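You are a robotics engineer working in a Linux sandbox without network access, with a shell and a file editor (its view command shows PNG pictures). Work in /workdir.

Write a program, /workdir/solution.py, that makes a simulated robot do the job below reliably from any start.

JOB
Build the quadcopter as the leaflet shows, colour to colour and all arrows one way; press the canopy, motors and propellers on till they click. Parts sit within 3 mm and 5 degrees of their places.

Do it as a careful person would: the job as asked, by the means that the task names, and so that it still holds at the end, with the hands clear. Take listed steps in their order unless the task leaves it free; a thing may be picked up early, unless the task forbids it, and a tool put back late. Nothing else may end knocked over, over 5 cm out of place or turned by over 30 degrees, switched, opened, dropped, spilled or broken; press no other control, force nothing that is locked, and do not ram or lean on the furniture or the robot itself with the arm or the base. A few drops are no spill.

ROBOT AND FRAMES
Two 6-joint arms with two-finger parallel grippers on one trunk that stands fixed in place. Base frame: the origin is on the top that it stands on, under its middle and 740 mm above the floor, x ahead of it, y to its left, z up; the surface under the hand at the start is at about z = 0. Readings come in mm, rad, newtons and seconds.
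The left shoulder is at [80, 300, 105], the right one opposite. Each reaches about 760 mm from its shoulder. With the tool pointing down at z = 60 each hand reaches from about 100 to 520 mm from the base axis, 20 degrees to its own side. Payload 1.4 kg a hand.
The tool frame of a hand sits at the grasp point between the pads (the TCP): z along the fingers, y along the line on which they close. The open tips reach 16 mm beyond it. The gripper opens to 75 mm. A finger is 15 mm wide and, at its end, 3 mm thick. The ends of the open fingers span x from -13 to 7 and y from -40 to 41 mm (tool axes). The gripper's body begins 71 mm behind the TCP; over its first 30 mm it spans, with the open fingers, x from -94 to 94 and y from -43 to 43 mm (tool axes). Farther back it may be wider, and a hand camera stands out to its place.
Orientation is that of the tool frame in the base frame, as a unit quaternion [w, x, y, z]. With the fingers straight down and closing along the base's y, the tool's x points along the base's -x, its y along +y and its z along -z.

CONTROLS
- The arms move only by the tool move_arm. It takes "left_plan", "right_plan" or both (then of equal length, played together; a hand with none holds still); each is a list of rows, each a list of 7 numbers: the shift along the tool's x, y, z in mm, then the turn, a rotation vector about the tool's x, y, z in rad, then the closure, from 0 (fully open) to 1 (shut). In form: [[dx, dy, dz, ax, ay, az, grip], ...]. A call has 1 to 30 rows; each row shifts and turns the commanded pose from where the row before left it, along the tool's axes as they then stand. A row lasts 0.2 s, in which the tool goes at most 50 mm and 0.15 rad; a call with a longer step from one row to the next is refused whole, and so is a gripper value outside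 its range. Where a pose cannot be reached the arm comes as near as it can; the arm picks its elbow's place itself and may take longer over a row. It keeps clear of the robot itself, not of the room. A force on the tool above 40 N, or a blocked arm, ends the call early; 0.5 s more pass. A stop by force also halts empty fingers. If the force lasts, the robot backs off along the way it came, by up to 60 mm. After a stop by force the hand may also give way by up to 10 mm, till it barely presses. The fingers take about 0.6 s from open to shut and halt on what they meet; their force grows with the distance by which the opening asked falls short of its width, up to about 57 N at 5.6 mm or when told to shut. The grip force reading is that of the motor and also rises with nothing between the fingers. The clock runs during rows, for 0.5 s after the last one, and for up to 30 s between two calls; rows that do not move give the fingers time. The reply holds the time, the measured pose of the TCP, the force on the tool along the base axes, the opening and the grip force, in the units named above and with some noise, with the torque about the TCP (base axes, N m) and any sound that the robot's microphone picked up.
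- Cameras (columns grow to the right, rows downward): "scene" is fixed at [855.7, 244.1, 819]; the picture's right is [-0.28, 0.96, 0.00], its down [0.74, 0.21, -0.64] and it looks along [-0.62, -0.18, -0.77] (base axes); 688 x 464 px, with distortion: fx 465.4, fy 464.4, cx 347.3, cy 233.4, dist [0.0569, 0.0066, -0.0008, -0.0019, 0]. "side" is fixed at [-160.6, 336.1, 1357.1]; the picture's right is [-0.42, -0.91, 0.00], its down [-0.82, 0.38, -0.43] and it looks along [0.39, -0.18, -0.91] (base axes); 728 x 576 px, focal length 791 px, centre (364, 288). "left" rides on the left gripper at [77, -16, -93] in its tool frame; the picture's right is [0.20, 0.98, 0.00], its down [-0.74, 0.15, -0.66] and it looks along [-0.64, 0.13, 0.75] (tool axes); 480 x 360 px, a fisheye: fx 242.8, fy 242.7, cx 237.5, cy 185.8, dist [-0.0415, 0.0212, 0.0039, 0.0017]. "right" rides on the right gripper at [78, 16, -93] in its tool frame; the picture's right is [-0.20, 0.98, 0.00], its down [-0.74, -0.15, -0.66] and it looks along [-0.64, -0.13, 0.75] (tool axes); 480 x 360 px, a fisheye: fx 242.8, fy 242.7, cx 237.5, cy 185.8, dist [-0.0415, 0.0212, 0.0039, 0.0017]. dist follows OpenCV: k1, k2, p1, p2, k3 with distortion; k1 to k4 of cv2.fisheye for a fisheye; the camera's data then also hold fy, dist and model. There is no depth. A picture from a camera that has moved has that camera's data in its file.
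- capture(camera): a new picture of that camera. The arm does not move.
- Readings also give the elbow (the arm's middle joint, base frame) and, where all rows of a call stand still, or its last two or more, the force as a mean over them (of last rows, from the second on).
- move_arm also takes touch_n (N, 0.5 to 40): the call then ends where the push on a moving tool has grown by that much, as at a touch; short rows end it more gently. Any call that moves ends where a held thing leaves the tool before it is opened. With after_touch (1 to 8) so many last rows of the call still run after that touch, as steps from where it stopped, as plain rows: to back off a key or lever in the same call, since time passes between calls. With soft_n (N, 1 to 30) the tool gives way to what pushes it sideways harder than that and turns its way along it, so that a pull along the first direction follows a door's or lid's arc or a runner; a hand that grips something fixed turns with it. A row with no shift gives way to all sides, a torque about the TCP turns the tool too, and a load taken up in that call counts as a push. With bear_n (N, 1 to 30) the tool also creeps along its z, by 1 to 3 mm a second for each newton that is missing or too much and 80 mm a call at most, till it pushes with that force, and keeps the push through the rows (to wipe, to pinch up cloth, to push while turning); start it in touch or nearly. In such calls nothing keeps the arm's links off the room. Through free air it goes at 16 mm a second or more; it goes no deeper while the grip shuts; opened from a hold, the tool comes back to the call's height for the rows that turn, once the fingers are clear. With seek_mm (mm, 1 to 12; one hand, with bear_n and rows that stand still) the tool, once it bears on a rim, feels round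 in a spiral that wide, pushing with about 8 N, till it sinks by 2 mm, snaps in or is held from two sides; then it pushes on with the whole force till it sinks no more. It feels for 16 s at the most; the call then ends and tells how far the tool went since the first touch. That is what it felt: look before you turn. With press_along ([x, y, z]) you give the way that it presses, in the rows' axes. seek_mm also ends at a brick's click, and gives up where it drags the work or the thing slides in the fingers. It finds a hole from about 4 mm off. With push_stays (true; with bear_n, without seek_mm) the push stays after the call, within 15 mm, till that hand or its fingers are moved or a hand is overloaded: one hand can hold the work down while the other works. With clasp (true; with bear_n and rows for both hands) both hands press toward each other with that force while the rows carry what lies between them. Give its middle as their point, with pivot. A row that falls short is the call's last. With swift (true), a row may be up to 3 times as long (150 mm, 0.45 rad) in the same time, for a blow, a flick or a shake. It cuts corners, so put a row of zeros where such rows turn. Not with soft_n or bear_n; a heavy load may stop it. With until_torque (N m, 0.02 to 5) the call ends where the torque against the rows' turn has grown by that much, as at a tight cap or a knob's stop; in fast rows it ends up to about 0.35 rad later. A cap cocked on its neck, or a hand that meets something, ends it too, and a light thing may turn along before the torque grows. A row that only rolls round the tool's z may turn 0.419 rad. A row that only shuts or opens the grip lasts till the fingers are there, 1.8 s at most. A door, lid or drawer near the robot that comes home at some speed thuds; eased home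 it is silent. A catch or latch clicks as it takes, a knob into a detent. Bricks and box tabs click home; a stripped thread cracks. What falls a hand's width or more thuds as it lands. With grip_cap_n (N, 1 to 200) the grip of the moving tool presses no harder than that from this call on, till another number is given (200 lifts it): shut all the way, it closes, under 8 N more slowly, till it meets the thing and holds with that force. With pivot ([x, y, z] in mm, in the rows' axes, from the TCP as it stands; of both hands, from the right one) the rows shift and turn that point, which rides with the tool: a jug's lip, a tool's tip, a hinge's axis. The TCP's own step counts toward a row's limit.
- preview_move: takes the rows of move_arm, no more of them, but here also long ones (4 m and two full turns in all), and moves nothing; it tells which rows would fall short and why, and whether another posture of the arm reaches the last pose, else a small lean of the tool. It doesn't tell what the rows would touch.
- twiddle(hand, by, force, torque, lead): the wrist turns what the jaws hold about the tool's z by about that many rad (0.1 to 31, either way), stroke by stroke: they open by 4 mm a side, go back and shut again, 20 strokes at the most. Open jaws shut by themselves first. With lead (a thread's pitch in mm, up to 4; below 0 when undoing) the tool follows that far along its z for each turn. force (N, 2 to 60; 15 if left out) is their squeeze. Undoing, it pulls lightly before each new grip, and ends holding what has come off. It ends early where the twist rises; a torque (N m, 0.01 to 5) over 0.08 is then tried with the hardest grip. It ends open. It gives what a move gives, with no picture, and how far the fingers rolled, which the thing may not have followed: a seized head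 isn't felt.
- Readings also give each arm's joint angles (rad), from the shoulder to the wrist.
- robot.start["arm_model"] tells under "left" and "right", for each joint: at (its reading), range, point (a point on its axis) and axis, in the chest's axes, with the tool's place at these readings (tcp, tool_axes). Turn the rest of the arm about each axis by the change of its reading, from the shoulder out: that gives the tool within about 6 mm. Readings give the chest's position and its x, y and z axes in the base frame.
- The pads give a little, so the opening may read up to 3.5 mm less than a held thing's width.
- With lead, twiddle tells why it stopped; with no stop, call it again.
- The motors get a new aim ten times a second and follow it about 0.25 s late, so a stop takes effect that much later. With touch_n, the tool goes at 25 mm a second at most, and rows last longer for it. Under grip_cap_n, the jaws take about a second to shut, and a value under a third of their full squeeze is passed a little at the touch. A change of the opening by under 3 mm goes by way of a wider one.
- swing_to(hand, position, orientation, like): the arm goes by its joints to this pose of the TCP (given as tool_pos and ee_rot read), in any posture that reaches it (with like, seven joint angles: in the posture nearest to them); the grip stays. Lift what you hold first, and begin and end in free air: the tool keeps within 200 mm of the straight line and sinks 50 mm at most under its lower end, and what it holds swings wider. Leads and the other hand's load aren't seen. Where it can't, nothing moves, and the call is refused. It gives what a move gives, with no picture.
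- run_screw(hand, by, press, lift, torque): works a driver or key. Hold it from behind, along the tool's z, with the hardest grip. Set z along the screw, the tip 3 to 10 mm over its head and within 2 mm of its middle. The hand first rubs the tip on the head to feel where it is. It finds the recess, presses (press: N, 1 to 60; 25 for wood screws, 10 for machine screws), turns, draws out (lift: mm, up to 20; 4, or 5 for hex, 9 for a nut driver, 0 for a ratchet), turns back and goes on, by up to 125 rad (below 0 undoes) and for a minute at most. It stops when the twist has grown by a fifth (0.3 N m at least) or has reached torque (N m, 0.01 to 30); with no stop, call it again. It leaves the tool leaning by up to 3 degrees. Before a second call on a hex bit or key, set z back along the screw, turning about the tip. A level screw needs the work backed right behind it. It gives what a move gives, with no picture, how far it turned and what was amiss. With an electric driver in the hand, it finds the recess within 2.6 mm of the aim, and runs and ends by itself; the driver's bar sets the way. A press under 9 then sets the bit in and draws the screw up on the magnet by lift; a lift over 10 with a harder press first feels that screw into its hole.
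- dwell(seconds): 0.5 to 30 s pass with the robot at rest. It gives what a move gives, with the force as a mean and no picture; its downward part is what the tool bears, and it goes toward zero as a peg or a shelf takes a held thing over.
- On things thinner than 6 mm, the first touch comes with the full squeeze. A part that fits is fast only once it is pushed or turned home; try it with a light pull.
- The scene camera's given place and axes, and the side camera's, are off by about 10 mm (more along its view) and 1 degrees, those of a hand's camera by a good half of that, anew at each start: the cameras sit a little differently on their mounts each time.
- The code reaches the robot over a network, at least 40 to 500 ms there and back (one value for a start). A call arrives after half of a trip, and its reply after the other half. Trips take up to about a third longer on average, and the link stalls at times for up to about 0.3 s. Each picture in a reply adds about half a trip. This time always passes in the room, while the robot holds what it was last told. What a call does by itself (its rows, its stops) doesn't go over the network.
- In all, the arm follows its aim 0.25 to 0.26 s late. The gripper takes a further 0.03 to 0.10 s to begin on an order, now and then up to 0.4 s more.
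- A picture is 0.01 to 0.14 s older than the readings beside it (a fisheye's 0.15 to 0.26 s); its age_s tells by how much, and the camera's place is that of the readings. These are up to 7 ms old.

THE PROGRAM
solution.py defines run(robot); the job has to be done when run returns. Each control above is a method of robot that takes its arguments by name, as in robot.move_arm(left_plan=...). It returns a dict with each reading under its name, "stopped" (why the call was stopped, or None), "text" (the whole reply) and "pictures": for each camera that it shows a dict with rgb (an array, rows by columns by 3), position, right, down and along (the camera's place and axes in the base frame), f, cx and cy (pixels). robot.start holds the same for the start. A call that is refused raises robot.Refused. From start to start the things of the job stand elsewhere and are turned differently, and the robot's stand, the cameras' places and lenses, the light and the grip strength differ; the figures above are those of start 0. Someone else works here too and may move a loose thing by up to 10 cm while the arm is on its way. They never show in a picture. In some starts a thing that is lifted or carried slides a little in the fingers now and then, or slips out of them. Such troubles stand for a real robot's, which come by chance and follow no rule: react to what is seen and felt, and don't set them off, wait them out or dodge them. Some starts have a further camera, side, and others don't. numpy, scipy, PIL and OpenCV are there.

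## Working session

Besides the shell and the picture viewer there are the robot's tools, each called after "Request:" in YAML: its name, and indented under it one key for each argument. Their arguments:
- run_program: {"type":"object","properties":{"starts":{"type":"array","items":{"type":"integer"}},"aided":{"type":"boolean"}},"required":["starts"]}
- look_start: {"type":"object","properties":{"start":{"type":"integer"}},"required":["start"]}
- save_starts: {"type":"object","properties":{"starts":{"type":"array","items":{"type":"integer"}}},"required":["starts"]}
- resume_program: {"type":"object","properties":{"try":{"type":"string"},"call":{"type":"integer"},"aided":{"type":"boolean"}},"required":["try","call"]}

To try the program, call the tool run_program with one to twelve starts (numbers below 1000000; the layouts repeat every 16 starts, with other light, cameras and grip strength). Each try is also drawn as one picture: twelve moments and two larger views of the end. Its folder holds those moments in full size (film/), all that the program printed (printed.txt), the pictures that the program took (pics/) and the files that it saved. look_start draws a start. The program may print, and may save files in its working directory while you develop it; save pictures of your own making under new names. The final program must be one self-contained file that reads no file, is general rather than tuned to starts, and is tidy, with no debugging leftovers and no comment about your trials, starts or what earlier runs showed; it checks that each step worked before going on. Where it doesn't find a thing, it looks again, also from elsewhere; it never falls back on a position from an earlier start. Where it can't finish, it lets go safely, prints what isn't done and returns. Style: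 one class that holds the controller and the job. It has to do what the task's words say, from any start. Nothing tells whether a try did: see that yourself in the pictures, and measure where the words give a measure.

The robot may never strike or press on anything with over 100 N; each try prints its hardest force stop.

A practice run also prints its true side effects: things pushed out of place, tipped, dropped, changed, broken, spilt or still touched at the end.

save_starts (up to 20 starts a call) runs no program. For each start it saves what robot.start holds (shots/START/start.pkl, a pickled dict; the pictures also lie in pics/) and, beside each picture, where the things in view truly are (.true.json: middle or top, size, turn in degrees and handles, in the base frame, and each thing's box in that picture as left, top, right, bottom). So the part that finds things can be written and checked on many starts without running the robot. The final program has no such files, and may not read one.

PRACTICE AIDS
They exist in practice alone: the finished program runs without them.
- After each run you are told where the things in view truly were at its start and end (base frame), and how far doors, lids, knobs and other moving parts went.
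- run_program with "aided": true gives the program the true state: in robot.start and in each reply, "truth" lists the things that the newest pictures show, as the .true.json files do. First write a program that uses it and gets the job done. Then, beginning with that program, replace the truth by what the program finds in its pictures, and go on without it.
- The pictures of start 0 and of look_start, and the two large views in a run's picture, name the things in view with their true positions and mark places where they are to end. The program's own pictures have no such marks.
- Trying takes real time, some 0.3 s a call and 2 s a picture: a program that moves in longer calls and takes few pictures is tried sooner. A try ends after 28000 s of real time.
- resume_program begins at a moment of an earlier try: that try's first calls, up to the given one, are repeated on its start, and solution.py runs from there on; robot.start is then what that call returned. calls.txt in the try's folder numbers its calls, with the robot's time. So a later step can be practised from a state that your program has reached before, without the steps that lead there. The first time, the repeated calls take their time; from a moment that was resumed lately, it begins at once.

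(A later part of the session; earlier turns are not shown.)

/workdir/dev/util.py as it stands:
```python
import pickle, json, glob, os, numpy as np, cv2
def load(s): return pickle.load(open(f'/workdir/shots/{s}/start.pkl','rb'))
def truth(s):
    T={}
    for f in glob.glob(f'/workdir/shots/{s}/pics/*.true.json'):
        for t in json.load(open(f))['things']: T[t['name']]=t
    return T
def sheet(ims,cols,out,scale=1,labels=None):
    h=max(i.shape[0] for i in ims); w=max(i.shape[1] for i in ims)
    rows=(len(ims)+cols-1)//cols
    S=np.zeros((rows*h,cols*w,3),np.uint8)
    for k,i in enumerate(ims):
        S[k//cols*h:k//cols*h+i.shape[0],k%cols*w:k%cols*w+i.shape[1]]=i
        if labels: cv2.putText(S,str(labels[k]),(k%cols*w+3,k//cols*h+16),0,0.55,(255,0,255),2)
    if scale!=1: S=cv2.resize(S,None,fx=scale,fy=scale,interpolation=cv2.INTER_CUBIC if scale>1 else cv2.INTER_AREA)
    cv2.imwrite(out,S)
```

View /workdir/v/side0.png

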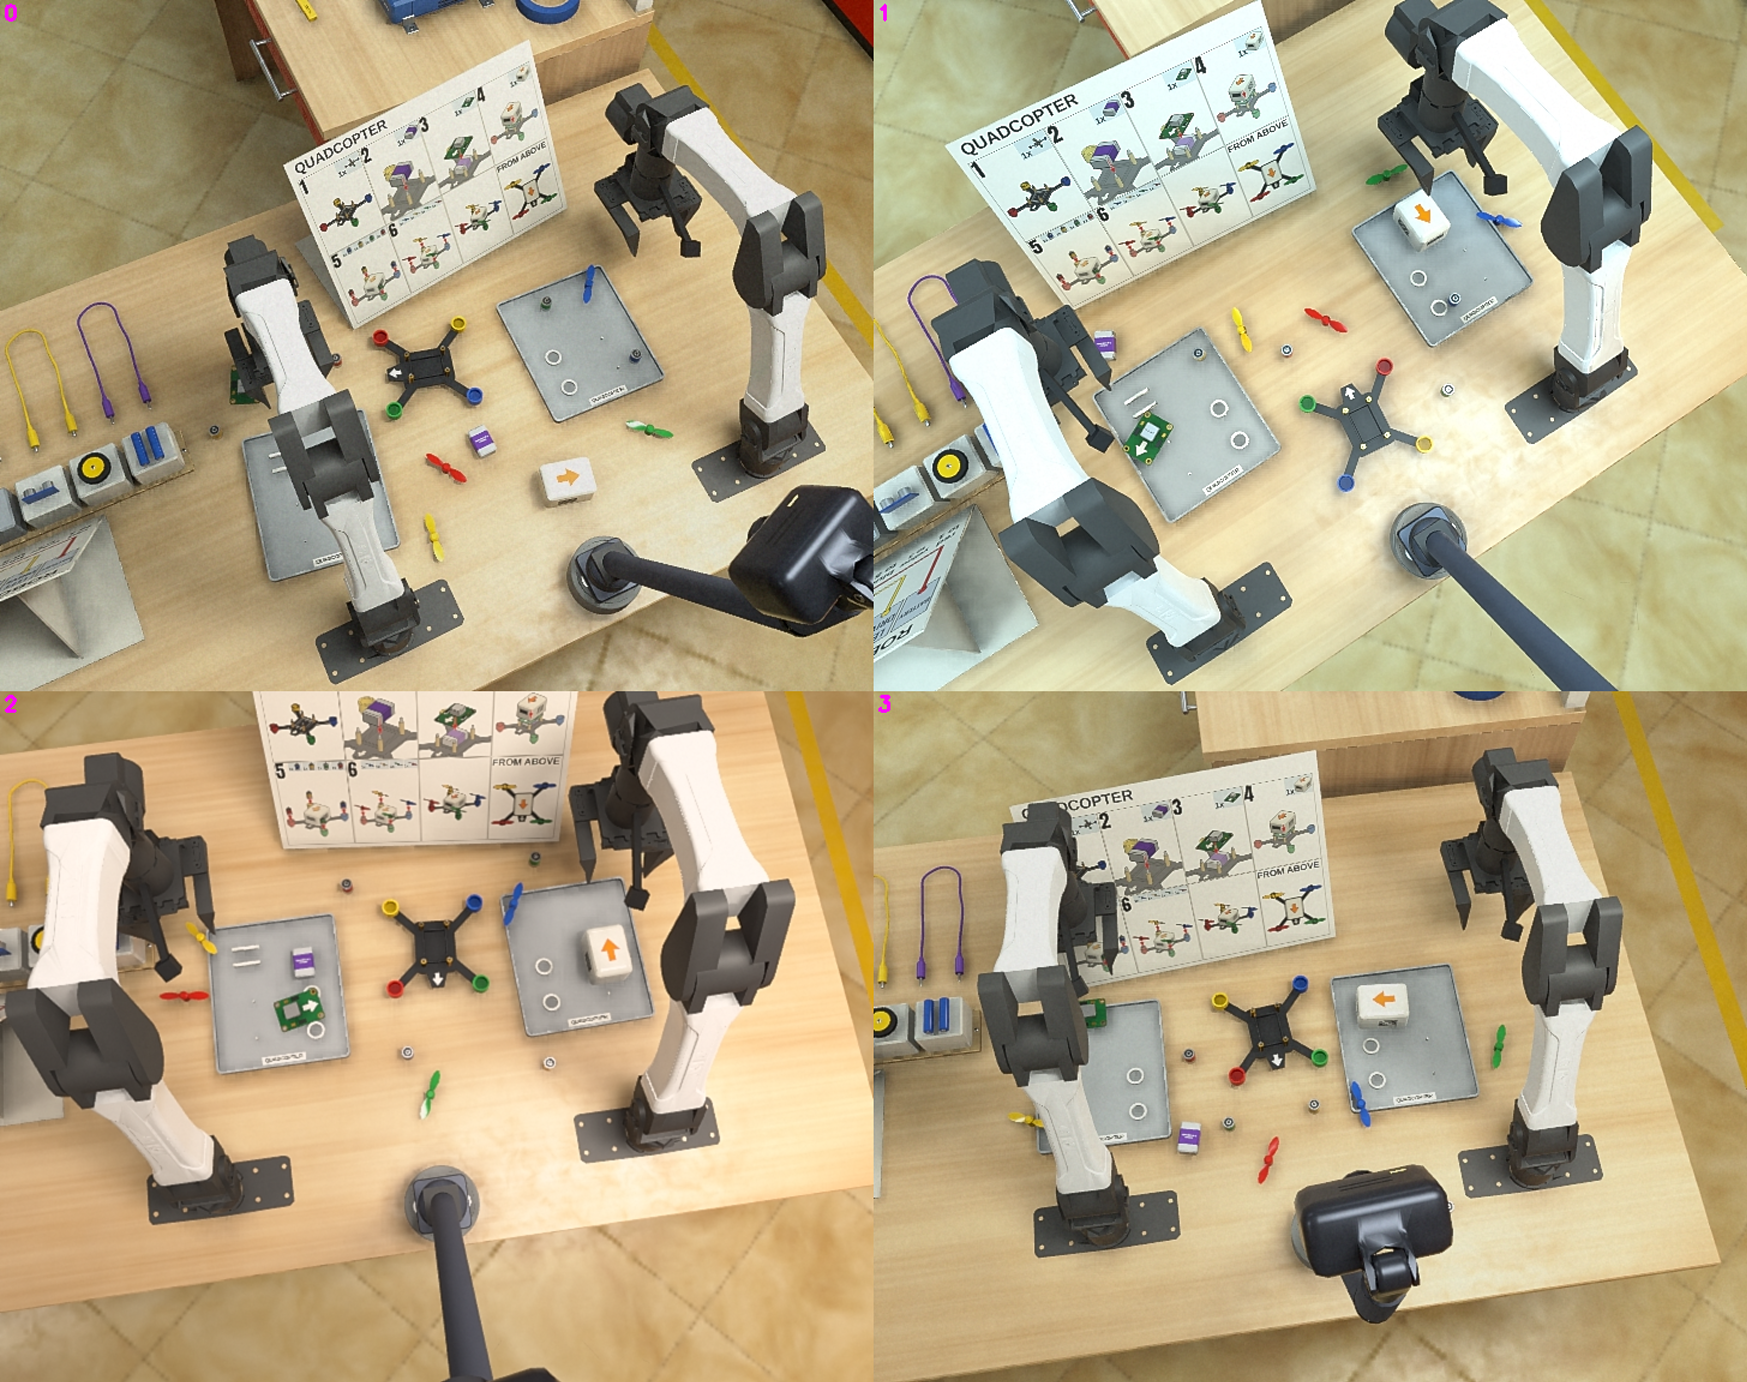

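View /workdir/v/scene0.png

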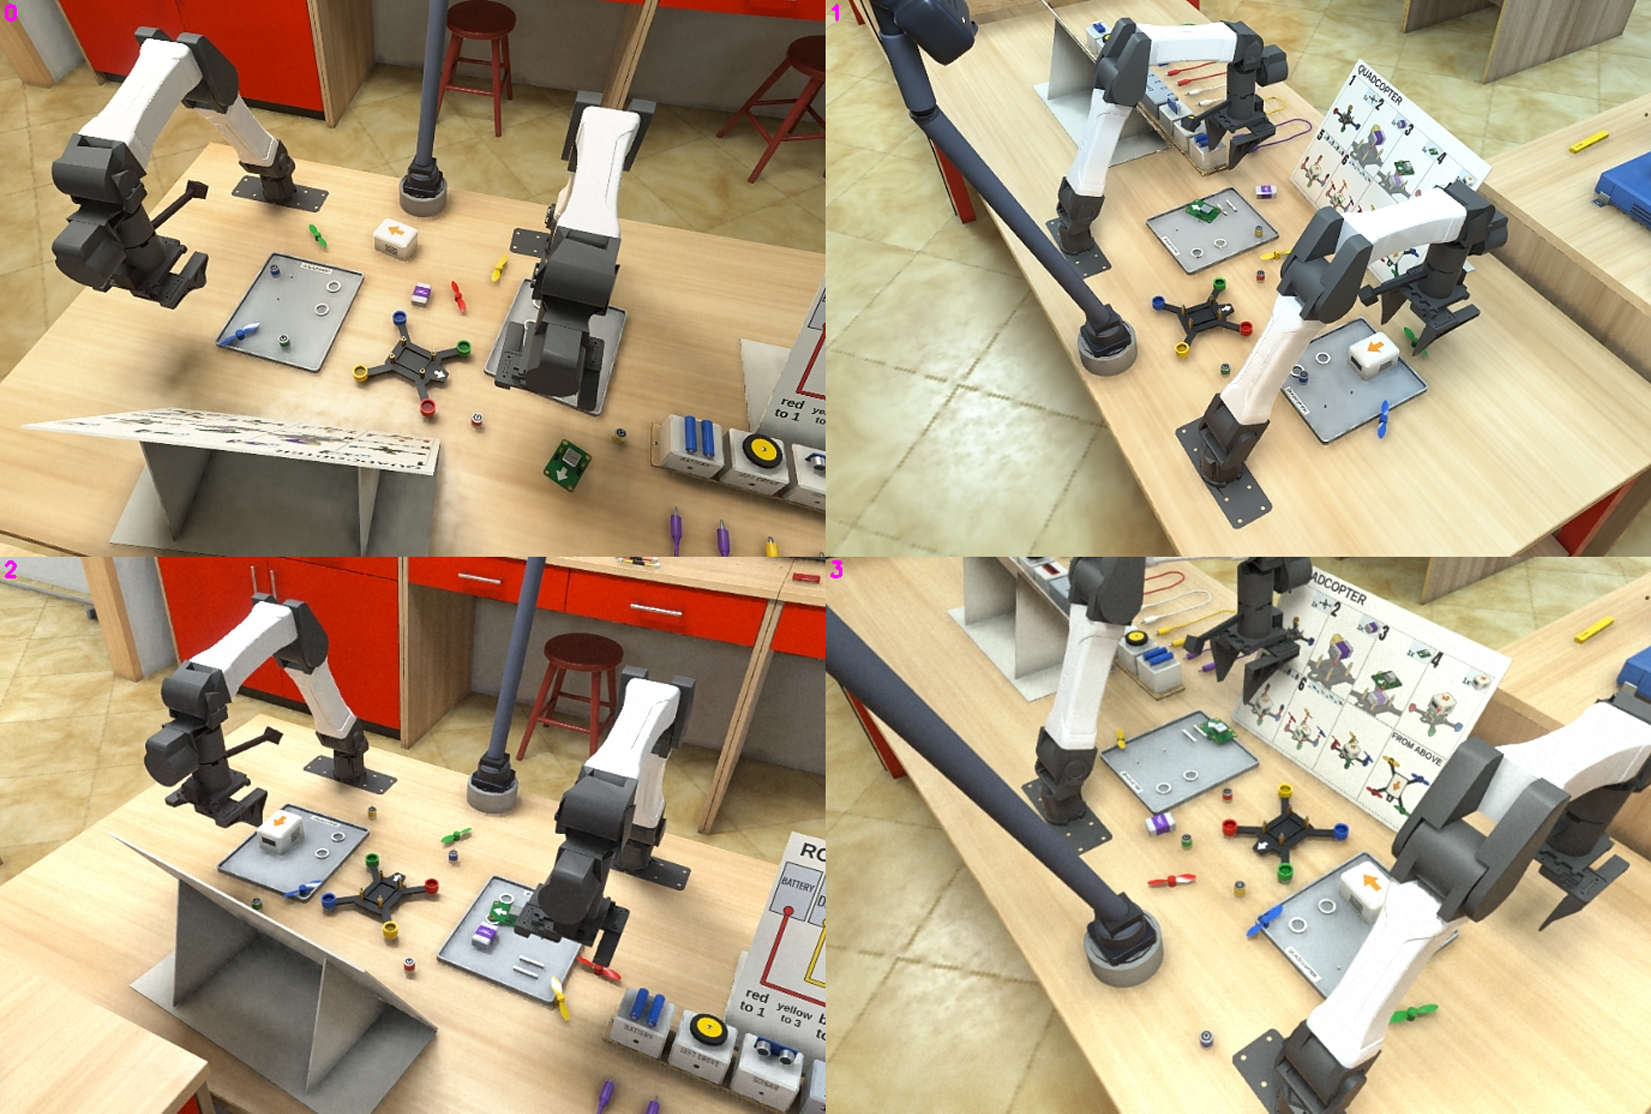

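View /workdir/v/side2.png

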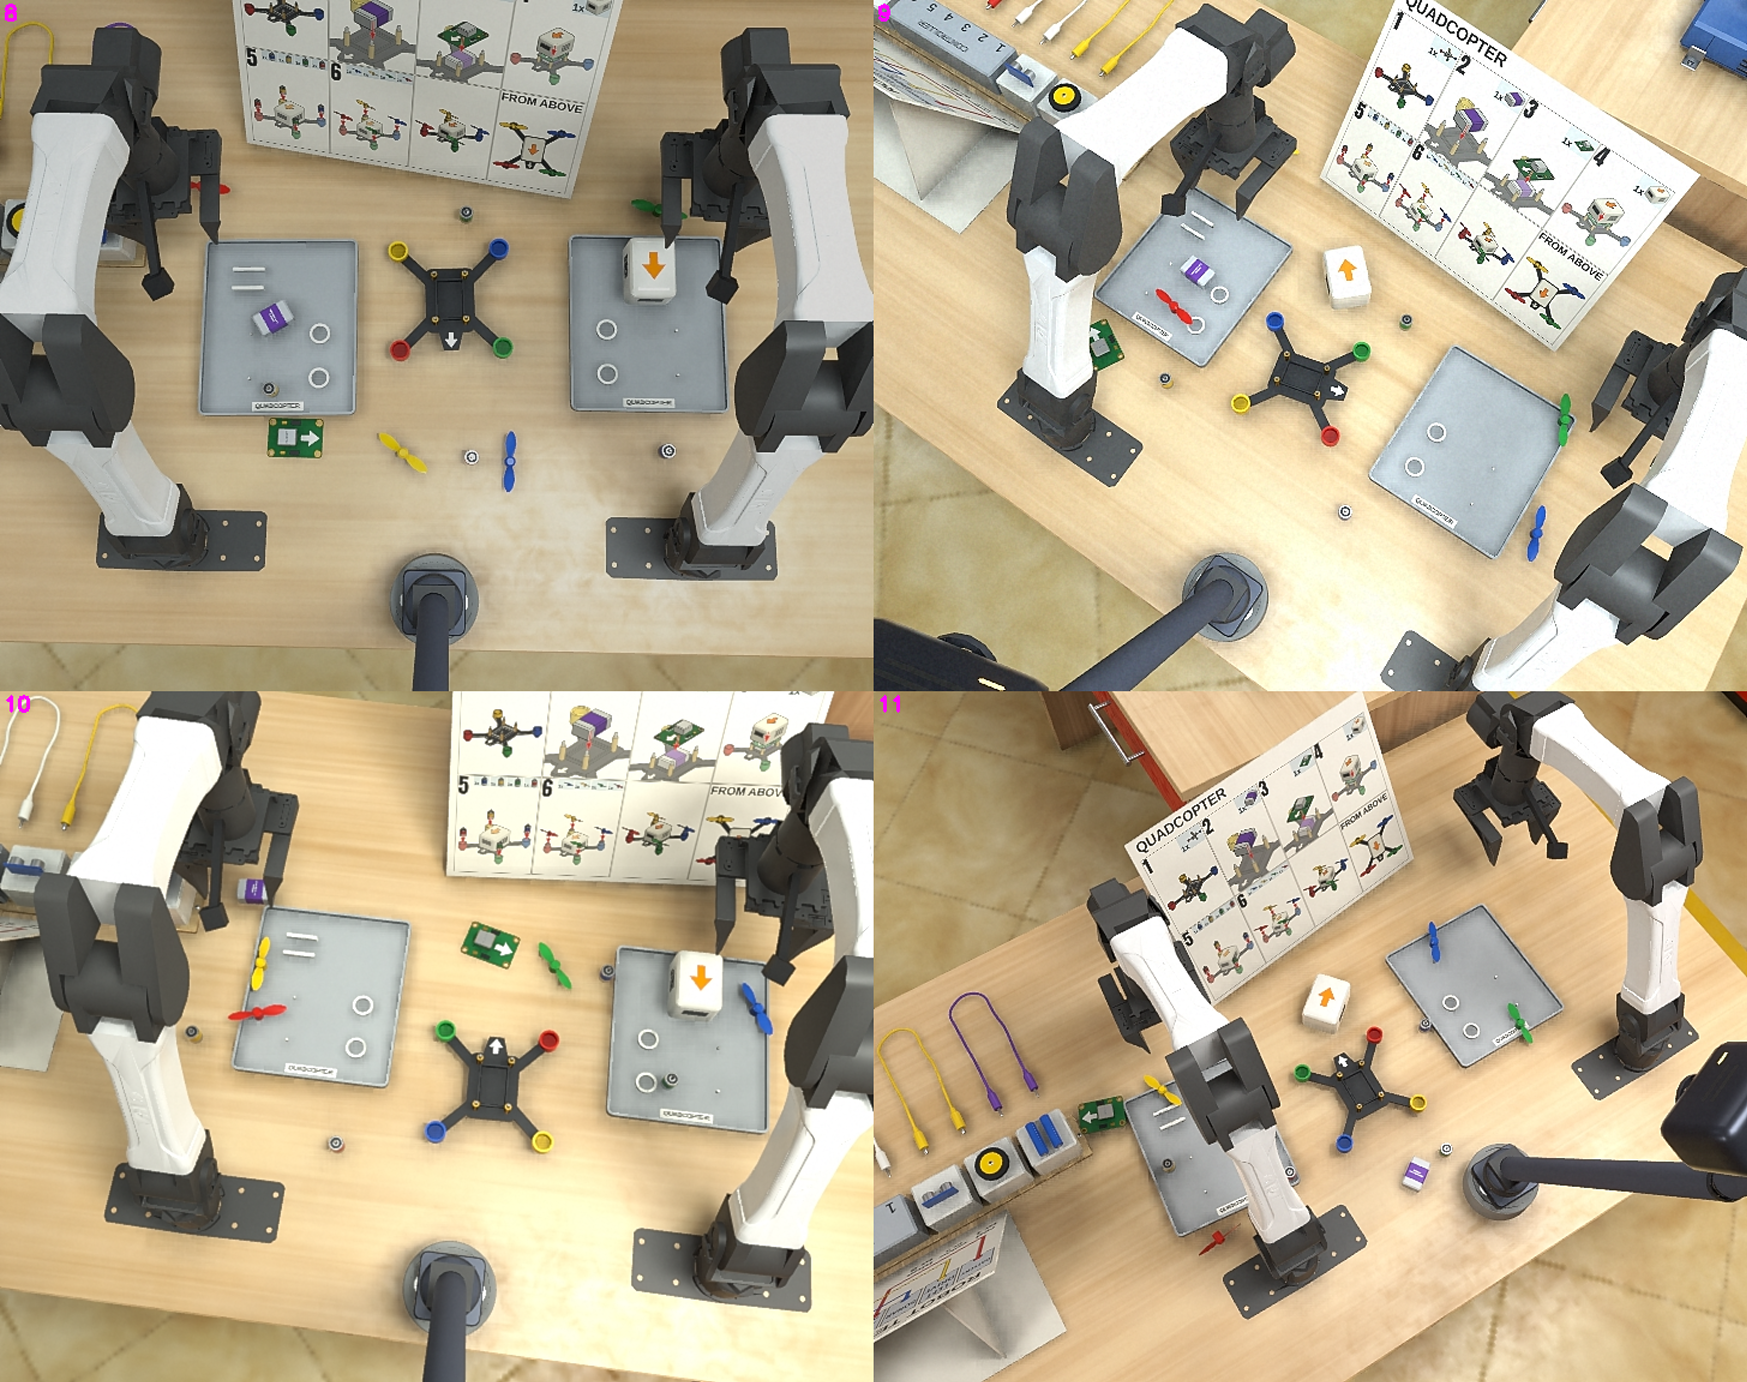

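```bash
cd /workdir/dev; cat > kin.py <<'E'
import numpy as np
from scipy.spatial.transform import Rotation as Rot
def rv(v): return Rot.from_rotvec(v).as_matrix()
def logR(R): return Rot.from_matrix(R).as_rotvec()
def pose(R=None,p=None):
    T=np.eye(4)
    if R is not None: T[:3,:3]=R
    if p is not None: T[:3,3]=p
    return T
DOWN=np.diag([-1.,1,-1])
def Rz(a): return rv([0,0,a])
class Kin:
    def __init__(s,m,chest):
        k=[0,1,3,4,5,6]
        s.at=np.array(m['at'])[k]; s.rng=np.array(m['range'])[k]
        s.pt=np.array(m['point'])[k]+chest; s.ax=np.array(m['axis'])[k]; s.ax/=np.linalg.norm(s.ax,axis=1)[:,None]
        s.T0=pose(Rot.from_matrix(np.array(m['tool_axes']).T).as_matrix(),np.array(m['tcp'])+chest)
    def fk(s,q,jac=False):
        T=np.eye(4); A=[];P=[]
        for i in range(6):
            A.append(T[:3,:3]@s.ax[i]); P.append(T[:3,:3]@s.pt[i]+T[:3,3])
            R=rv(s.ax[i]*(q[i]-s.at[i])); T=T@pose(R,s.pt[i]-R@s.pt[i])
        T=T@s.T0
        if not jac: return T
        A=np.array(A);P=np.array(P)
        return T,np.vstack([np.cross(A,T[:3,3]-P).T,A.T]),P
    def ik(s,T,q=None):
        if q is None:
            q=s.at.copy(); d=T[:2,3]-s.pt[0,:2]; q[0]=np.arctan2(d[1],d[0])*s.ax[0,2]
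        q=q.copy()
        for _ in range(60):
            F,J,_p=s.fk(q,True); e=np.r_[T[:3,3]-F[:3,3],200*logR(T[:3,:3]@F[:3,:3].T)]; J[3:]*=200
            if np.abs(e).max()<.02: break
            d=np.linalg.solve(J.T@J+25*np.eye(6),J.T@e); q+=d*min(1,.4/np.abs(d).max())
        q[5]=(q[5]+np.pi)%(2*np.pi)-np.pi
        return q,np.abs(e).max()
E
python3 -c "
from util import *; from kin import *
np.set_printoptions(precision=2,suppress=True,linewidth=200)
d=load(0); K=Kin(d['arm_model']['left'],np.array([0,0,105.]))
print(K.T0, Rot.from_quat(np.roll(d['left_ee_rot'],-1)).as_matrix())
for s in range(1,5):
    e=load(s); q=np.array(e['left_joint angles'])[[0,1,3,4,5,6]]; print(K.fk(q)[:3,3],e['left_tool_pos'])
T,J,P=K.fk(np.array([0,0,np.pi/2,0,np.pi/2,0]),True); print(T,P,J[3:].T)
for r in [80,100,120,150,200,250,300,350,400,450,480,500,520,540]:
    row=[]
    for z in [10,60,100,140,170,200]:
        q,e=K.ik(pose(DOWN,[60+r,300,z])); m=np.minimum(q-K.rng[:,0],K.rng[:,1]-q)
        row.append(f'{q[1]:.2f},{q[2]:.2f},{q[3]:.2f}'+('  ' if e<.1 and m.min()>0 else ' X'))
    print(r,' | '.join(row))
for s in range(16):
    T=truth(s); o=[]
    for n,t in sorted(T.items()):
        if any(k in n for k in ('motor','prop','canopy','flight','frame')):
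            c=np.array(t['centre'][:2]); o.append(f\"{n[0]}{n.split()[-1][:2]} {np.linalg.norm(c-[60,300]):.0f}/{np.linalg.norm(c-[60,-300]):.0f}\")
    print(s,', '.join(o))
"
```

```text
[[ -1.    -0.    -0.01 397.  ]
 [ -0.     1.    -0.01 294.6 ]
 [  0.01  -0.01  -1.   116.  ]
 [  0.     0.     0.     1.  ]] [[-1.   -0.   -0.01]
 [-0.    1.   -0.01]
 [ 0.01 -0.01 -1.  ]]
[397.57 295.34 111.04] [397.8, 294.9, 110.7]
[395.73 294.51 115.53] [395.8, 294.7, 115.5]
[397.38 294.75 115.69] [397.6, 294.7, 115.7]
[393.54 294.78 121.07] [393.4, 294.7, 121.1]
[[ -0.    -0.     1.   565.2 ]
 [ -0.     1.     0.   300.04]
 [ -1.    -0.    -0.   385.05]
 [  0.     0.     0.     1.  ]] [[ 60.   300.    64.1 ]
 [ 80.   299.99 105.  ]
 [ 80.   299.96 369.03]
 [324.94 299.97 429.04]
 [398.97 300.05 468.54]
 [434.25 300.01 429.06]] [[ 0.  0. -1.]
 [-0.  1.  0.]
 [-0.  1.  0.]
 [-0.  1. -0.]
 [-0. -0.  1.]
 [-1. -0. -0.]]
80 -0.53,2.68,1.00   | -0.59,2.50,1.24   | -0.59,2.34,1.40   | -0.57,2.17,1.54 X | -0.54,2.03,1.65 X | -0.50,1.89,1.75 X
100 -0.43,2.63,0.94   | -0.50,2.45,1.18   | -0.51,2.30,1.35   | -0.49,2.13,1.50   | -0.47,2.00,1.61 X | -0.43,1.85,1.72 X
120 -0.33,2.57,0.90   | -0.40,2.40,1.14   | -0.42,2.26,1.31   | -0.41,2.09,1.46   | -0.39,1.96,1.58 X | -0.36,1.81,1.69 X
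150 -0.19,2.47,0.86   | -0.27,2.32,1.09   | -0.30,2.18,1.26   | -0.30,2.02,1.42   | -0.28,1.89,1.54 X | -0.25,1.74,1.65 X
200 0.01,2.30,0.84   | -0.07,2.16,1.06   | -0.10,2.02,1.22   | -0.11,1.87,1.38   | -0.09,1.74,1.50   | -0.07,1.59,1.62 X
250 0.19,2.09,0.86   | 0.12,1.96,1.06   | 0.09,1.83,1.22   | 0.08,1.68,1.38   | 0.10,1.55,1.50   | 0.12,1.39,1.63 X
300 0.36,1.87,0.92   | 0.30,1.74,1.10   | 0.28,1.61,1.26   | 0.28,1.45,1.42   | 0.30,1.30,1.54 X | 0.34,1.13,1.68 X
350 0.54,1.60,1.00   | 0.49,1.47,1.18   | 0.48,1.33,1.33   | 0.50,1.14,1.50   | 0.53,0.96,1.64 X | 0.61,0.71,1.82 X
400 0.73,1.28,1.13   | 0.71,1.12,1.31   | 0.72,0.94,1.48   | 0.80,0.65,1.70 X | 1.07,-0.01,2.08 X | 0.76,0.53,1.85 X
450 1.00,0.81,1.34   | 1.06,0.48,1.60 X | 0.97,0.53,1.64 X | 0.90,0.53,1.70 X | 0.85,0.53,1.75 X | 0.81,0.53,1.79 X
480 1.28,0.25,1.60 X | 1.06,0.53,1.55 X | 0.99,0.53,1.61 X | 0.93,0.53,1.67 X | 0.88,0.53,1.71 X | 0.84,0.53,1.75 X
500 1.12,0.60,1.39 X | 1.07,0.53,1.53 X | 1.00,0.53,1.59 X | 0.94,0.53,1.65 X | 0.90,0.53,1.69 X | 0.85,0.53,1.73 X
520 1.14,0.57,1.40 X | 1.08,0.53,1.51 X | 1.02,0.53,1.57 X | 0.95,0.53,1.63 X | 0.91,0.53,1.67 X | 0.87,0.53,1.71 X
540 1.16,0.55,1.40 X | 1.09,0.53,1.49 X | 1.03,0.53,1.55 X | 0.97,0.53,1.61 X | 0.92,0.53,1.65 X | 0.88,0.53,1.69 X
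0 bmo 553/234, bpr 622/372, cca 326/295, fba 303/413, fbo 435/785, gmo 556/396, gpr 482/166, qfr 394/514, rmo 415/655, rpr 244/467, ymo 391/812, ypr 141/499
1 bmo 565/214, bpr 714/278, cca 646/333, fba 425/687, fbo 273/619, gmo 453/184, gpr 703/428, qfr 338/308, rmo 388/420, rpr 449/373, ymo 373/547, ypr 411/492
2 bmo 320/354, bpr 586/379, cca 638/255, fba 340/545, fbo 273/524, gmo 662/431, gpr 318/308, qfr 458/399, rmo 473/561, rpr 283/688, ymo 490/165, ypr 366/701
3 bmo 471/139, bpr 394/255, cca 505/315, fba 163/486, fbo 317/691, gmo 217/433, gpr 621/183, qfr 361/425, rmo 267/517, rpr 240/371, ymo 333/318, ypr 189/717
4 bmo 283/376, bpr 622/425, cca 646/333, fba 451/699, fbo 328/555, gmo 602/382, gpr 679/165, qfr 404/380, rmo 416/233, rpr 490/470, ymo 178/495, ypr 198/653
5 bmo 523/147, bpr 379/296, cca 579/265, fba 167/513, fbo 330/672, gmo 345/286, gpr 596/182, qfr 409/420, rmo 408/755, rpr 286/597, ymo 225/456, ypr 278/706
6 bmo 221/447, bpr 488/500, cca 485/411, fba 305/636, fbo 359/842, gmo 421/449, gpr 408/213, qfr 377/550, rmo 285/460, rpr 435/850, ymo 168/698, ypr 130/728
7 bmo 365/259, bpr 568/368, cca 259/390, fba 330/619, fbo 261/548, gmo 512/409, gpr 568/179, qfr 374/451, rmo 225/760, rpr 506/850, ymo 213/508, ypr 113/520
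8 bmo 584/116, bpr 399/234, cca 646/333, fba 284/569, fbo 178/487, gmo 523/485, gpr 707/415, qfr 428/409, rmo 356/278, rpr 436/744, ymo 205/532, ypr 281/356
9 bmo 378/259, bpr 615/219, cca 421/557, fba 269/647, fbo 116/647, gmo 469/481, gpr 648/372, qfr 311/440, rmo 242/746, rpr 210/620, ymo 138/542, ypr 506/799
10 bmo 562/370, bpr 707/316, cca 646/333, fba 397/724, fbo 473/470, gmo 570/219, gpr 515/404, qfr 368/327, rmo 174/456, rpr 234/615, ymo 200/670, ypr 298/650
11 bmo 400/320, bpr 538/348, cca 386/473, fba 208/392, fbo 352/803, gmo 265/337, gpr 489/178, qfr 264/424, rmo 119/555, rpr 110/680, ymo 223/716, ypr 315/712
12 bmo 533/492, bpr 540/238, cca 588/344, fba 274/379, fbo 392/787, gmo 641/189, gpr 461/179, qfr 378/451, rmo 467/561, rpr 259/578, ymo 380/601, ypr 160/568
13 bmo 543/203, bpr 420/194, cca 625/348, fba 110/595, fbo 332/504, gmo 551/381, gpr 453/228, qfr 438/403, rmo 187/511, rpr 306/319, ymo 264/727, ypr 462/714
14 bmo 534/471, bpr 548/310, cca 671/350, fba 364/462, fbo 145/486, gmo 384/300, gpr 446/211, qfr 439/368, rmo 331/505, rpr 287/356, ymo 405/642, ypr 297/565
15 bmo 770/425, bpr 455/156, cca 608/228, fba 237/492, fbo 366/484, gmo 603/147, gpr 358/260, qfr 494/357, rmo 418/567, rpr 190/413, ymo 145/534, ypr 476/675
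```

```bash
cd /workdir/dev; cat > e1.py <<'E'
import time,os
np.set_printoptions(precision=2,suppress=True,linewidth=200)
def meas(r,h): return pose(Rot.from_quat(np.roll(r[h+'_ee_rot'],-1)).as_matrix(),r[h+'_tool_pos'])
def run(robot):
    print(os.getcwd(),os.listdir('.'),os.cpu_count(), [a for a in dir(robot) if a[0]!='_'])
    st={'r':robot.start}
    print(robot.start['truth'][:2] if isinstance(robot.start['truth'],list) else robot.start['truth'])
    cmd={h:meas(robot.start,h) for h in ('left','right')}
    def go(h,T,g=0,show=False,**k):
        A=cmd[h]; d=T[:3,3]-A[:3,3]; w=logR(A[:3,:3].T@T[:3,:3])
        n=int(max(1,np.ceil(np.linalg.norm(d)/40),np.ceil(np.linalg.norm(w)/.14)))
        rows=[list((A[:3,:3]@rv(w*i/n)).T@d/n)+list(w/n)+[g] for i in range(n)]
        t=time.time()
        r=robot.move_arm(**{h+'_plan':rows},**k); cmd[h]=T; st['r']=r
        M=meas(r,h)
        print(h,'t',r['time_s'],'dt %.2f'%(time.time()-t),'err',M[:3,3]-T[:3,3],np.degrees(logR(M[:3,:3]@T[:3,:3].T)),r[h+'_force'],r['stopped'],list(r['pictures']))
        if show: print(r['text'],list(r))
        return r
    def cap(c):
        t=time.time(); r=robot.capture(camera=c); print('cap',c,time.time()-t,list(r)); return r
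    def P(x,y,z,yaw=0,lean=0): return pose(Rz(np.radians(yaw))@rv([0,-np.radians(lean),0])@DOWN,[x,y,z])
    go('right',P(380,-200,140),show=True)
    go('right',P(380,-200,140))
    go('right',P(380,-200,140))
    go('right',P(380,-200,141))
    go('right',P(380,-200,142))
    go('right',P(470,-40,150,0,30)); print(cap('right')['text'])
    go('right',P(500,60,150,0,30)); cap('right')
    go('right',P(500,-90,150,0,30)); cap('right')
    go('right',P(470,60,90,0,30)); cap('right')
    go('right',P(470,-90,90,0,30)); cap('right')
    go('right',P(352,-13,120,45,0)); cap('right')
    go('right',P(352,-13,80,45,0)); cap('right')
    go('right',P(352,-13,80,0,0)); cap('right')
    go('right',P(352,-13,80,90,0)); cap('right')
    go('right',P(352,-13,80,90,0),1,show=True); cap('right')
    go('right',P(352,-13,80,90,0),.5,show=True); cap('right')
    go('right',P(390,-255,90,0,0)); cap('right')
    go('right',P(390,-255,90,90,0)); cap('right')
    go('right',P(173,-273,70,0,0)); 
    go('right',P(173,-273,40,0,0)); cap('right')
    go('right',P(173,-273,70,0,0)); 
    go('right',P(158,-87,70,0,0)); 
    go('right',P(158,-87,35,0,0)); cap('right')
    go('right',P(158,-87,50,90,0)); cap('right')
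    go('left',P(327,202,45,31,0)); cap('left')
    go('left',P(327,202,80,31,0));
    go('left',P(182,171,45,0,0)); cap('left')
    go('left',P(182,171,45,-90,0)); cap('left')
    cap('side'); cap('scene')
    print(robot.preview_move(left_plan=[[0,0,-300,0,0,0,0]]))
    print(robot.dwell(seconds=1))
E
cat kin.py e1.py > ../solution.py
```

```text
(no output)
```

Request:
run_program:
  starts: [8]
  aided: true

```text
start 8: the program ran to its end; ended at 74 s after 51 calls; force stops 0; side effects: none; picture: runs/002_start8/film.png
truly, at the start (base frame, mm): quadcopter frame middle [352.0, -13.0, 22.0], turned -88.0 degrees; flight battery middle [327.0, 202.0, 13.0], turned 31.0 degrees; flight board middle [182.0, 171.0, 7.0], turned -1.0 degrees; canopy middle [390.0, -255.0, 26.0], turned -90.0 degrees; red motor middle [161.0, -41.0, 15.0], turned 11.0 degrees; green motor middle [464.0, -32.0, 15.0], turned 88.0 degrees; yellow motor middle [239.0, 201.0, 19.0], turned -169.0 degrees; blue motor middle [173.0, -273.0, 15.0], turned -128.0 degrees; red propeller middle [496.0, 303.0, 8.0], turned -97.0 degrees; green propeller middle [474.0, -273.0, 8.0], turned -105.0 degrees; yellow propeller middle [166.0, 40.0, 8.0], turned 52.0 degrees; blue propeller middle [158.0, -87.0, 8.0], turned 177.0 degrees; second quadcopter tray middle [330.0, -255.0, 6.0], turned -90.0 degrees; first quadcopter tray middle [319.0, 196.0, 6.0], turned -89.0 degrees; purple plug middle [536.0, 401.0, 7.0], turned 90.0 degrees; purple plug middle [536.0, 459.0, 7.0], turned 90.0 degrees
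truly, at the end (base frame, mm): quadcopter frame middle [352.0, -13.0, 22.0], turned -88.0 degrees; flight battery middle [327.0, 202.0, 13.0], turned 31.0 degrees; flight board middle [182.0, 171.0, 7.0], turned -1.0 degrees; canopy middle [390.0, -255.0, 26.0], turned -90.0 degrees; red motor middle [161.0, -41.0, 15.0], turned 11.0 degrees; green motor middle [464.0, -32.0, 15.0], turned 88.0 degrees; yellow motor middle [239.0, 201.0, 19.0], turned -169.0 degrees; blue motor middle [173.0, -273.0, 15.0], turned -128.0 degrees; red propeller middle [496.0, 303.0, 8.0], turned -97.0 degrees; green propeller middle [474.0, -273.0, 8.0], turned -105.0 degrees; yellow propeller middle [166.0, 40.0, 8.0], turned 52.0 degrees; blue propeller middle [158.0, -87.0, 8.0], turned 177.0 degrees; first quadcopter tray middle [319.0, 196.0, 6.0], turned -89.0 degrees; second quadcopter tray middle [330.0, -255.0, 6.0], turned -90.0 degrees; purple plug middle [536.0, 401.0, 7.0], turned 90.0 degrees
_force': [0.3, 0.4, -0.9], 'right_mean force': [0.42, 1.01, -0.69], 'right_wrist_torque': [0.06, -0.02, -0.04], 'right_gripper_width': 74.9, 'right_grip_force': 0.1, 'right_joint angles': [1.269, -0.248, 0.0, 2.224, 1.166, 1.567, -0.545], 'right_elbow': [46.8, -343.0, 361.0], 'chest position': [-0.1, 0.1, 105.0], 'chest axes': [[1.0, 0.0, 0.0], [0.0, 1.0, 0.0], [0.0, 0.0, 1.0]], 'truth': [{'name': 'quadcopter frame', 'centre': [352.0, -13.0, 22.0], 'size': [148.0, 148.0, 43.0], 'yaw': -88.0, 'tilt': 0, 'foot_top_z': [0.0, 43.0]}, {'name': 'flight battery', 'centre': [327.0, 202.0, 13.0], 'size': [28.0, 44.0, 18.0], 'yaw': 31.0, 'tilt': 0, 'foot_top_z': [4.0, 22.0]}, {'name': 'flight board', 'centre': [182.0, 171.0, 7.0], 'size': [47.0, 66.0, 14.0], 'yaw': -1.0, 'tilt': 0, 'foot_top_z':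 [0.0, 14.0]}, {'name': 'canopy', 'centre': [390.0, -255.0, 26.0], 'size': [55.0, 74.0, 44.0], 'yaw': -90.0, 'tilt': 0, 'foot_top_z': [4.0, 49.0]}, {'name': 'red motor', 'centre': [161.0, -41.0, 15.0], 'size': [17.0, 17.0, 30.0], 'yaw': 11.0, 'tilt': 0, 'foot_top_z': [0.0, 30.0]}, {'name': 'green motor', 'centre': [464.0, -32.0, 15.0], 'size': [17.0, 17.0, 30.0], 'yaw': 88.0, 'tilt': 0, 'foot_top_z': [0.0, 30.0]}, {'name': 'yellow motor', 'centre': [239.0, 201.0, 19.0], 'size': [17.0, 17.0, 30.0], 'yaw': -169.0, 'tilt': 0, 'foot_top_z': [4.0, 34.0]}, {'name': 'blue motor', 'centre': [173.0, -273.0, 15.0], 'size': [17.0, 17.0, 30.0], 'yaw': -128.0, 'tilt': 0, 'foot_top_z': [0.0, 30.0]}, {'name': 'red propeller', 'centre': [496.0, 303.0, 8.0], 'size': [72.0, 13.0, 16.0], 'yaw': -97.0, 'tilt': 0, 'foot_top_z': [0.0, 17.0]}, {'name': 'green propeller', 'centre': [474.0, -273.0, 8.0], 'size': [72.0, 13.0, 16.0], 'yaw': -105.0, 'tilt': 0, 'foot_top_z': [0.0, 17.0]}, {'name': 'yellow propeller', 'centre': [166.0, 40.0, 8.0], 'size': [72.0, 13.0, 16.0], 'yaw': 52.0, 'tilt': 0, 'foot_top_z': [0.0, 17.0]}, {'name': 'blue propeller', 'centre': [158.0, -87.0, 8.0], 'size': [72.0, 13.0, 16.0], 'yaw': 177.0, 'tilt': 0, 'foot_top_z': [0.0, 17.0]}, {'name': 'first quadcopter tray', 'centre': [319.0, 196.0, 6.0], 'size': [190.0, 220.0, 12.0], 'yaw': -89.0, 'tilt': 0, 'foot_top_z': [0.0, 12.0]}, {'name': 'second quadcopter tray', 'centre': [330.0, -255.0, 6.0], 'size': [190.0, 220.0, 11.0], 'yaw': -90.0, 'tilt': 0, 'foot_top_z': [0.0, 11.0]}, {'name': 'purple plug', 'centre': [536.0, 401.0, 7.0], 'size': [13.0, 13.0, 50.0], 'yaw': 90.0, 'tilt': 90, 'foot_top_z': [0.0, 13.0]}], 'pictures': {}}
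```

```bash
cd /workdir/runs/002_start8; ls . pics | tr '\n' ' '; cut -c1-420 printed.txt | head -150; head -5 calls.txt
```

```text
.: calls.txt film film.png pics printed.txt solution.py  pics: 000_left.json 000_left.png 000_right.json 000_right.png 000_scene.json 000_scene.png 000_side.json 000_side.png 008_right.json 008_right.png 011_right.json 011_right.png 013_right.json 013_right.png 016_right.json 016_right.png 018_right.json 018_right.png 021_right.json 021_right.png 023_right.json 023_right.png 025_right.json 025_right.png 028_right.json 028_right.png 031_right.json 031_right.png 033_right.json 033_right.png 036_right.json 036_right.png 038_right.json 038_right.png 042_right.json 042_right.png 047_right.json 047_right.png 050_right.json 050_right.png 052_left.json 052_left.png 056_left.json 056_left.png 058_left.json 058_left.png 059_side.json 059_side.png 061_scene.json 061_scene.png /workdir/runs/002_start8 ['.link', 'solution.py', 'printed.txt', 'pics'] 2 ['Refused', 'start']
[{'name': 'quadcopter frame', 'centre': [352.0, -13.0, 22.0], 'size': [148.0, 148.0, 43.0], 'yaw': -88.0, 'tilt': 0, 'foot_top_z': [0.0, 43.0]}, {'name': 'flight battery', 'centre': [327.0, 202.0, 13.0], 'size': [28.0, 44.0, 18.0], 'yaw': 31.0, 'tilt': 0, 'foot_top_z': [4.0, 22.0]}]
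right t 1.4 dt 1.08 err [ 0.1  1.5 -6.5] [0.11 1.26 0.34] [-5.2, -1.7, -4.5] None []
time_s: 1.4
left_tool_pos: [397.2, 294.3, 115.3]
left_ee_rot: [-0.005, 0.0, 1.0, -0.007]
left_force: [-0.3, 0.3, 0.3]
left_wrist_torque: [0.01, 0.04, -0.03]
left_gripper_width: 74.9
left_grip_force: 0.1
left_joint angles: [0.01, 0.436, 0.0, 1.33, 1.384, 1.557, 0.009]
left_elbow: [192.0, 299.1, 343.9]
right_tool_pos: [380.1, -198.5, 133.5]
right_ee_rot: [-0.011, -0.003, 1.0, 0.001]
right_force: [-5.2, -1.7, -4.5]
right_wrist_torque: [0.07, -0.14, 0.11]
right_gripper_width: 74.9
right_grip_force: 0.1
right_joint angles: [0.269, 0.44, 0.0, 1.255, 1.468, 1.564, 0.264]
right_elbow: [188.0, -265.0, 343.9]
right joints allow a turn about the tool's z of: [1.745, -2.443]
chest position: [-0.1, 0.1, 105.0]
chest axes: [[1.0, 0.0, 0.0], [0.0, 1.0, 0.0], [0.0, 0.0, 1.0]] ['stopped', 'text', 'time_s', 'left_tool_pos', 'left_ee_rot', 'left_force', 'left_wrist_torque', 'left_gripper_width', 'left_grip_force', 'left_joint angles', 'left_elbow', 'right_tool_pos', 'right_ee_rot', 'right_force', 'right_wrist_torque', 'right_gripper_width', 'right_grip_force', 'right_joint angles', 'right_elbow', "right joints allow a turn about
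right t 2.7 dt 1.07 err [ 0.5  1.4 -6.3] [0.11 1.26 0.23] [0.4, -1.4, -2.3] None []
right t 3.9 dt 0.83 err [ 0.5  1.4 -6.2] [0.11 1.26 0.23] [0.9, -0.2, -2.3] None []
right t 5.2 dt 1.07 err [ 0.6  1.5 -7.1] [0.11 1.15 0.23] [1.2, -0.1, -1.5] None []
right t 6.4 dt 1.14 err [-0.3  1.3 -7.2] [0.11 1.26 0.34] [-2.2, -0.6, -3.8] None []
right t 8.5 dt 1.47 err [-3.2 -2.8  2.2] [-0.15  0.45  0.55] [-11.7, -8.9, -6.4] None []
cap right 2.0337300300598145 ['stopped', 'text', 'taken', 'truth', 'pictures']
taken
right t 10.7 dt 1.18 err [-16.7 -56.8   6.2] [ 0.72 -0.49  0.43] [-3.6, -3.3, -0.4] None []
cap right 1.5796327590942383 ['stopped', 'text', 'taken', 'truth', 'pictures']
right t 13.4 dt 1.65 err [-17.  -57.   -5.1] [-0.46  0.82 -0.48] [10.0, 5.3, 4.6] None []
cap right 1.3104074001312256 ['stopped', 'text', 'taken', 'truth', 'pictures']
right t 16.1 dt 2.13 err [-16.6 -57.    4. ] [ 0.49 -0.27  0.37] [-8.4, -9.5, -4.1] None []
cap right 1.5705671310424805 ['stopped', 'text', 'taken', 'truth', 'pictures']
right t 18.7 dt 1.67 err [-16.5 -56.1  -3.6] [-0.58  0.57 -0.51] [4.7, 3.2, -0.3] None []
cap right 1.0619020462036133 ['stopped', 'text', 'taken', 'truth', 'pictures']
right t 21.9 dt 1.65 err [-16.6 -58.8   0.7] [ 0.07 -0.47 -0.59] [-8.0, -8.9, -4.9] None []
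cap right 2.1501801013946533 ['stopped', 'text', 'taken', 'truth', 'pictures']
right t 24.0 dt 0.83 err [-15.4 -57.5   3.3] [ 0.11 -0.57 -0.59] [3.0, 2.2, 2.6] None []
cap right 1.080761194229126 ['stopped', 'text', 'taken', 'truth', 'pictures']
right t 26.9 dt 1.37 err [-18.  -56.   -4.8] [-0.57  0.57  0.69] [8.7, 6.7, 1.7] None []
cap right 1.0000572204589844 ['stopped', 'text', 'taken', 'truth', 'pictures']
right t 31.0 dt 2.75 err [-16.2 -57.2  -4.4] [-0.73  0.73 -0.81] [9.4, 6.8, 2.2] None []
cap right 1.5453662872314453 ['stopped', 'text', 'taken', 'truth', 'pictures']
right t 33.4 dt 0.80 err [-16.8 -57.   -4.3] [-0.65  0.49 -0.65] [4.5, 3.9, 1.1] None []
time_s: 33.4
left_tool_pos: [397.2, 294.3, 115.3]
left_ee_rot: [-0.005, 0.0, 1.0, -0.007]
left_force: [-0.6, -0.1, 0.7]
left_mean force: [0.01, 0.13, -0.12]
left_wrist_torque: [-0.02, -0.01, 0.0]
left_gripper_width: 74.9
left_grip_force: 0.0
left_joint angles: [0.009, 0.436, 0.0, 1.33, 1.384, 1.557, 0.009]
left_elbow: [192.0, 299.1, 343.9]
right_tool_pos: [335.2, -70.0, 75.7]
right_ee_rot: [-0.007, -0.703, 0.711, -0.001]
right_force: [4.5, 3.9, 1.1]
right_mean force: [4.52, 3.73, 0.51]
right_wrist_torque: [-0.02, 0.04, 0.02]
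right_gripper_width: 0.0
right_grip_force: 41.6
right_joint angles: [0.782, 0.476, 0.0, 1.431, 1.25, 1.573, -0.778]
right_elbow: [159.9, -201.1, 340.1]
right joints allow a turn about the tool's z of: [2.967, -1.222]
chest position: [-0.1, 0.1, 105.0]
chest axes: [[1.0, 0.0, 0.0], [0.0, 1.0, 0.0], [0.0, 0.0, 1.0]] ['stopped', 'text', 'time_s', 'left_tool_pos', 'left_ee_rot', 'left_force', 'left_mean force', 'left_wrist_torque', 'left_gripper_width', 'left_grip_force', 'left_joint angles', 'left_elbow', 'right_tool_pos', 'right_ee_rot', 'right_force', 'right_mean force', 'right_wrist_torque', 'right_gripper_width', 'right_grip_force', 'right_joint angles', 'right_e
cap right 1.2469110488891602 ['stopped', 'text', 'taken', 'truth', 'pictures']
right t 35.5 dt 0.74 err [-16.8 -56.8  -4.3] [-0.65  0.49 -0.65] [4.5, 3.8, 1.1] None []
time_s: 35.5
left_tool_pos: [397.2, 294.3, 115.3]
left_ee_rot: [-0.005, 0.0, 1.0, -0.007]
left_force: [0.5, -0.2, 0.5]
left_mean force: [0.11, 0.12, 0.4]
left_wrist_torque: [0.01, 0.0, -0.02]
left_gripper_width: 74.9
left_grip_force: 0.0
left_joint angles: [0.009, 0.436, 0.0, 1.33, 1.384, 1.557, 0.009]
left_elbow: [192.0, 299.1, 343.9]
right_tool_pos: [335.2, -69.8, 75.7]
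right_ee_rot: [-0.007, -0.703, 0.711, -0.001]
right_force: [4.5, 3.8, 1.1]
right_mean force: [5.25, 4.29, 1.52]
right_wrist_torque: [-0.05, 0.05, 0.02]
right_gripper_width: 38.1
right_grip_force: 0.0
right_joint angles: [0.784, 0.475, 0.0, 1.433, 1.248, 1.573, -0.778]
right_elbow: [159.9, -201.1, 340.1]
right joints allow a turn about the tool's z of: [2.967, -1.222]
chest position: [-0.1, 0.1, 105.0]
chest axes: [[1.0, 0.0, 0.0], [0.0, 1.0, 0.0], [0.0, 0.0, 1.0]] ['stopped', 'text', 'time_s', 'left_tool_pos', 'left_ee_rot', 'left_force', 'left_mean force', 'left_wrist_torque', 'left_gripper_width', 'left_grip_force', 'left_joint angles', 'left_elbow', 'right_tool_pos', 'right_ee_rot', 'right_force', 'right_mean force', 'right_wrist_torque', 'right_gripper_width', 'right_grip_force', 'right_joint angles', 'right_e
cap right 1.0249431133270264 ['stopped', 'text', 'taken', 'truth', 'pictures']
right t 39.6 dt 2.08 err [-18.3 -56.8  -0.6] [-0.46 -0.46  0.46] [-5.2, 1.0, -3.0] None []
cap right 1.1980273723602295 ['stopped', 'text', 'taken', 'truth', 'pictures']
right t 43.7 dt 2.31 err [-16.9 -57.1  -2.8] [-0.41  0.57 -0.65] [7.8, 0.9, 2.1] None []
cap right 1.301326036453247 ['stopped', 'text', 'taken', 'truth', 'pictures']
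right t 47.6 dt 1.69 err [ 23.1 -53.6   2.1] [-0.23 -0.34 15.06] [4.1, 1.4, 0.9] None []
right t 48.9 dt 0.99 err [ 22.9 -53.6  32. ] [-0.23 -0.34 15.06] [2.7, 0.5, 0.9] None []
cap right 1.0165748596191406 ['stopped', 'text', 'taken', 'truth', 'pictures']
right t 50.8 dt 0.99 err [ 17.4 -52.8  28. ] [ 0.    0.8  14.95] [-1.4, 0.4, -3.7] None []
right t 52.8 dt 1.34 err [-31.  -64.9  30.8] [ 0.11  0.92 14.59] [-0.6, -5.8, -4.5] None []
right t 54.0 dt 1.10 err [-28.1 -59.8  35.6] [ 0.92  0.23 14.7 ] [0.7, -0.6, 2.3] None []
cap right 0.9448456764221191 ['stopped', 'text', 'taken', 'truth', 'pictures']
right t 58.2 dt 1.66 err [-26.8 -61.   28.7] [ 0.    0.16 13.65] [0.1, 0.0, -0.4] None []
cap right 1.6053979396820068 ['stopped', 'text', 'taken', 'truth', 'pictures']
left t 60.9 dt 0.91 err [-1.   0.2 -0.3] [-0.21  0.77  0.21] [2.3, 0.0, 0.9] None []
cap left 1.1555392742156982 ['stopped', 'text', 'taken', 'truth', 'pictures']
left t 62.9 dt 0.68 err [-1.9 -0.2 -4.4] [-0.32  0.74  0.1 ] [-0.4, 1.5, -3.6] None []
left t 64.7 dt 0.75 err [ 0.4 -1.   1.8] [-0.11  0.92  0.57] [4.7, -1.6, 1.4] None []
cap left 1.192657709121704 ['stopped', 'text', 'taken', 'truth', 'pictures']
left t 68.8 dt 1.64 err [-0.5 -1.7  0.1] [-0.    0.32  0.4 ] [3.9, -3.3, 1.9] None []
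cap left 1.0855324268341064 ['stopped', 'text', 'taken', 'truth', 'pictures']
cap side 0.888636589050293 ['stopped', 'text', 'taken', 'truth', 'pictures']
cap scene 1.299443006515503 ['stopped', 'text', 'taken', 'truth', 'pictures']
{'stopped': None, 'text': 'left hand would fall short: row 1 (row 1: joint 4 at its end (1 is at the shoulder); short by 172.0 mm and 0.0 rad; no clear posture reaches the last pose from here)', 'left hand would fall short': 'row 1 (row 1: joint 4 at its end (1 is at the shoulder); short by 172.0 mm and 0.0 rad; no clear posture reaches the last pose from here)', 'truth': [{'name': 'quadcopter frame', 'centre': [352.
{'stopped': None, 'text': 'time_s: 73.6\nleft_tool_pos: [181.2, 169.6, 45.0]\nleft_ee_rot: [-0.003, 0.705, 0.71, -0.003]\nleft_force: [2.5, -1.9, 0.1]\nleft_mean force: [2.3, -2.04, 0.58]\nleft_wrist_torque: [0.0, 0.05, 0.05]\nleft_gripper_width: 74.9\nleft_grip_force: 0.1\nleft_joint angles: [0.956, -0.171, 0.0, 2.306, 1.014, 1.564, -0.607]\nleft_elbow: [44.9, 321.2, 364.8]\nright_tool_pos: [131.0, -147.8, 79.1]\nri
1 1.4 s move_arm
2 2.7 s move_arm
3 3.9 s move_arm
4 5.2 s move_arm
5 6.4 s move_arm
```

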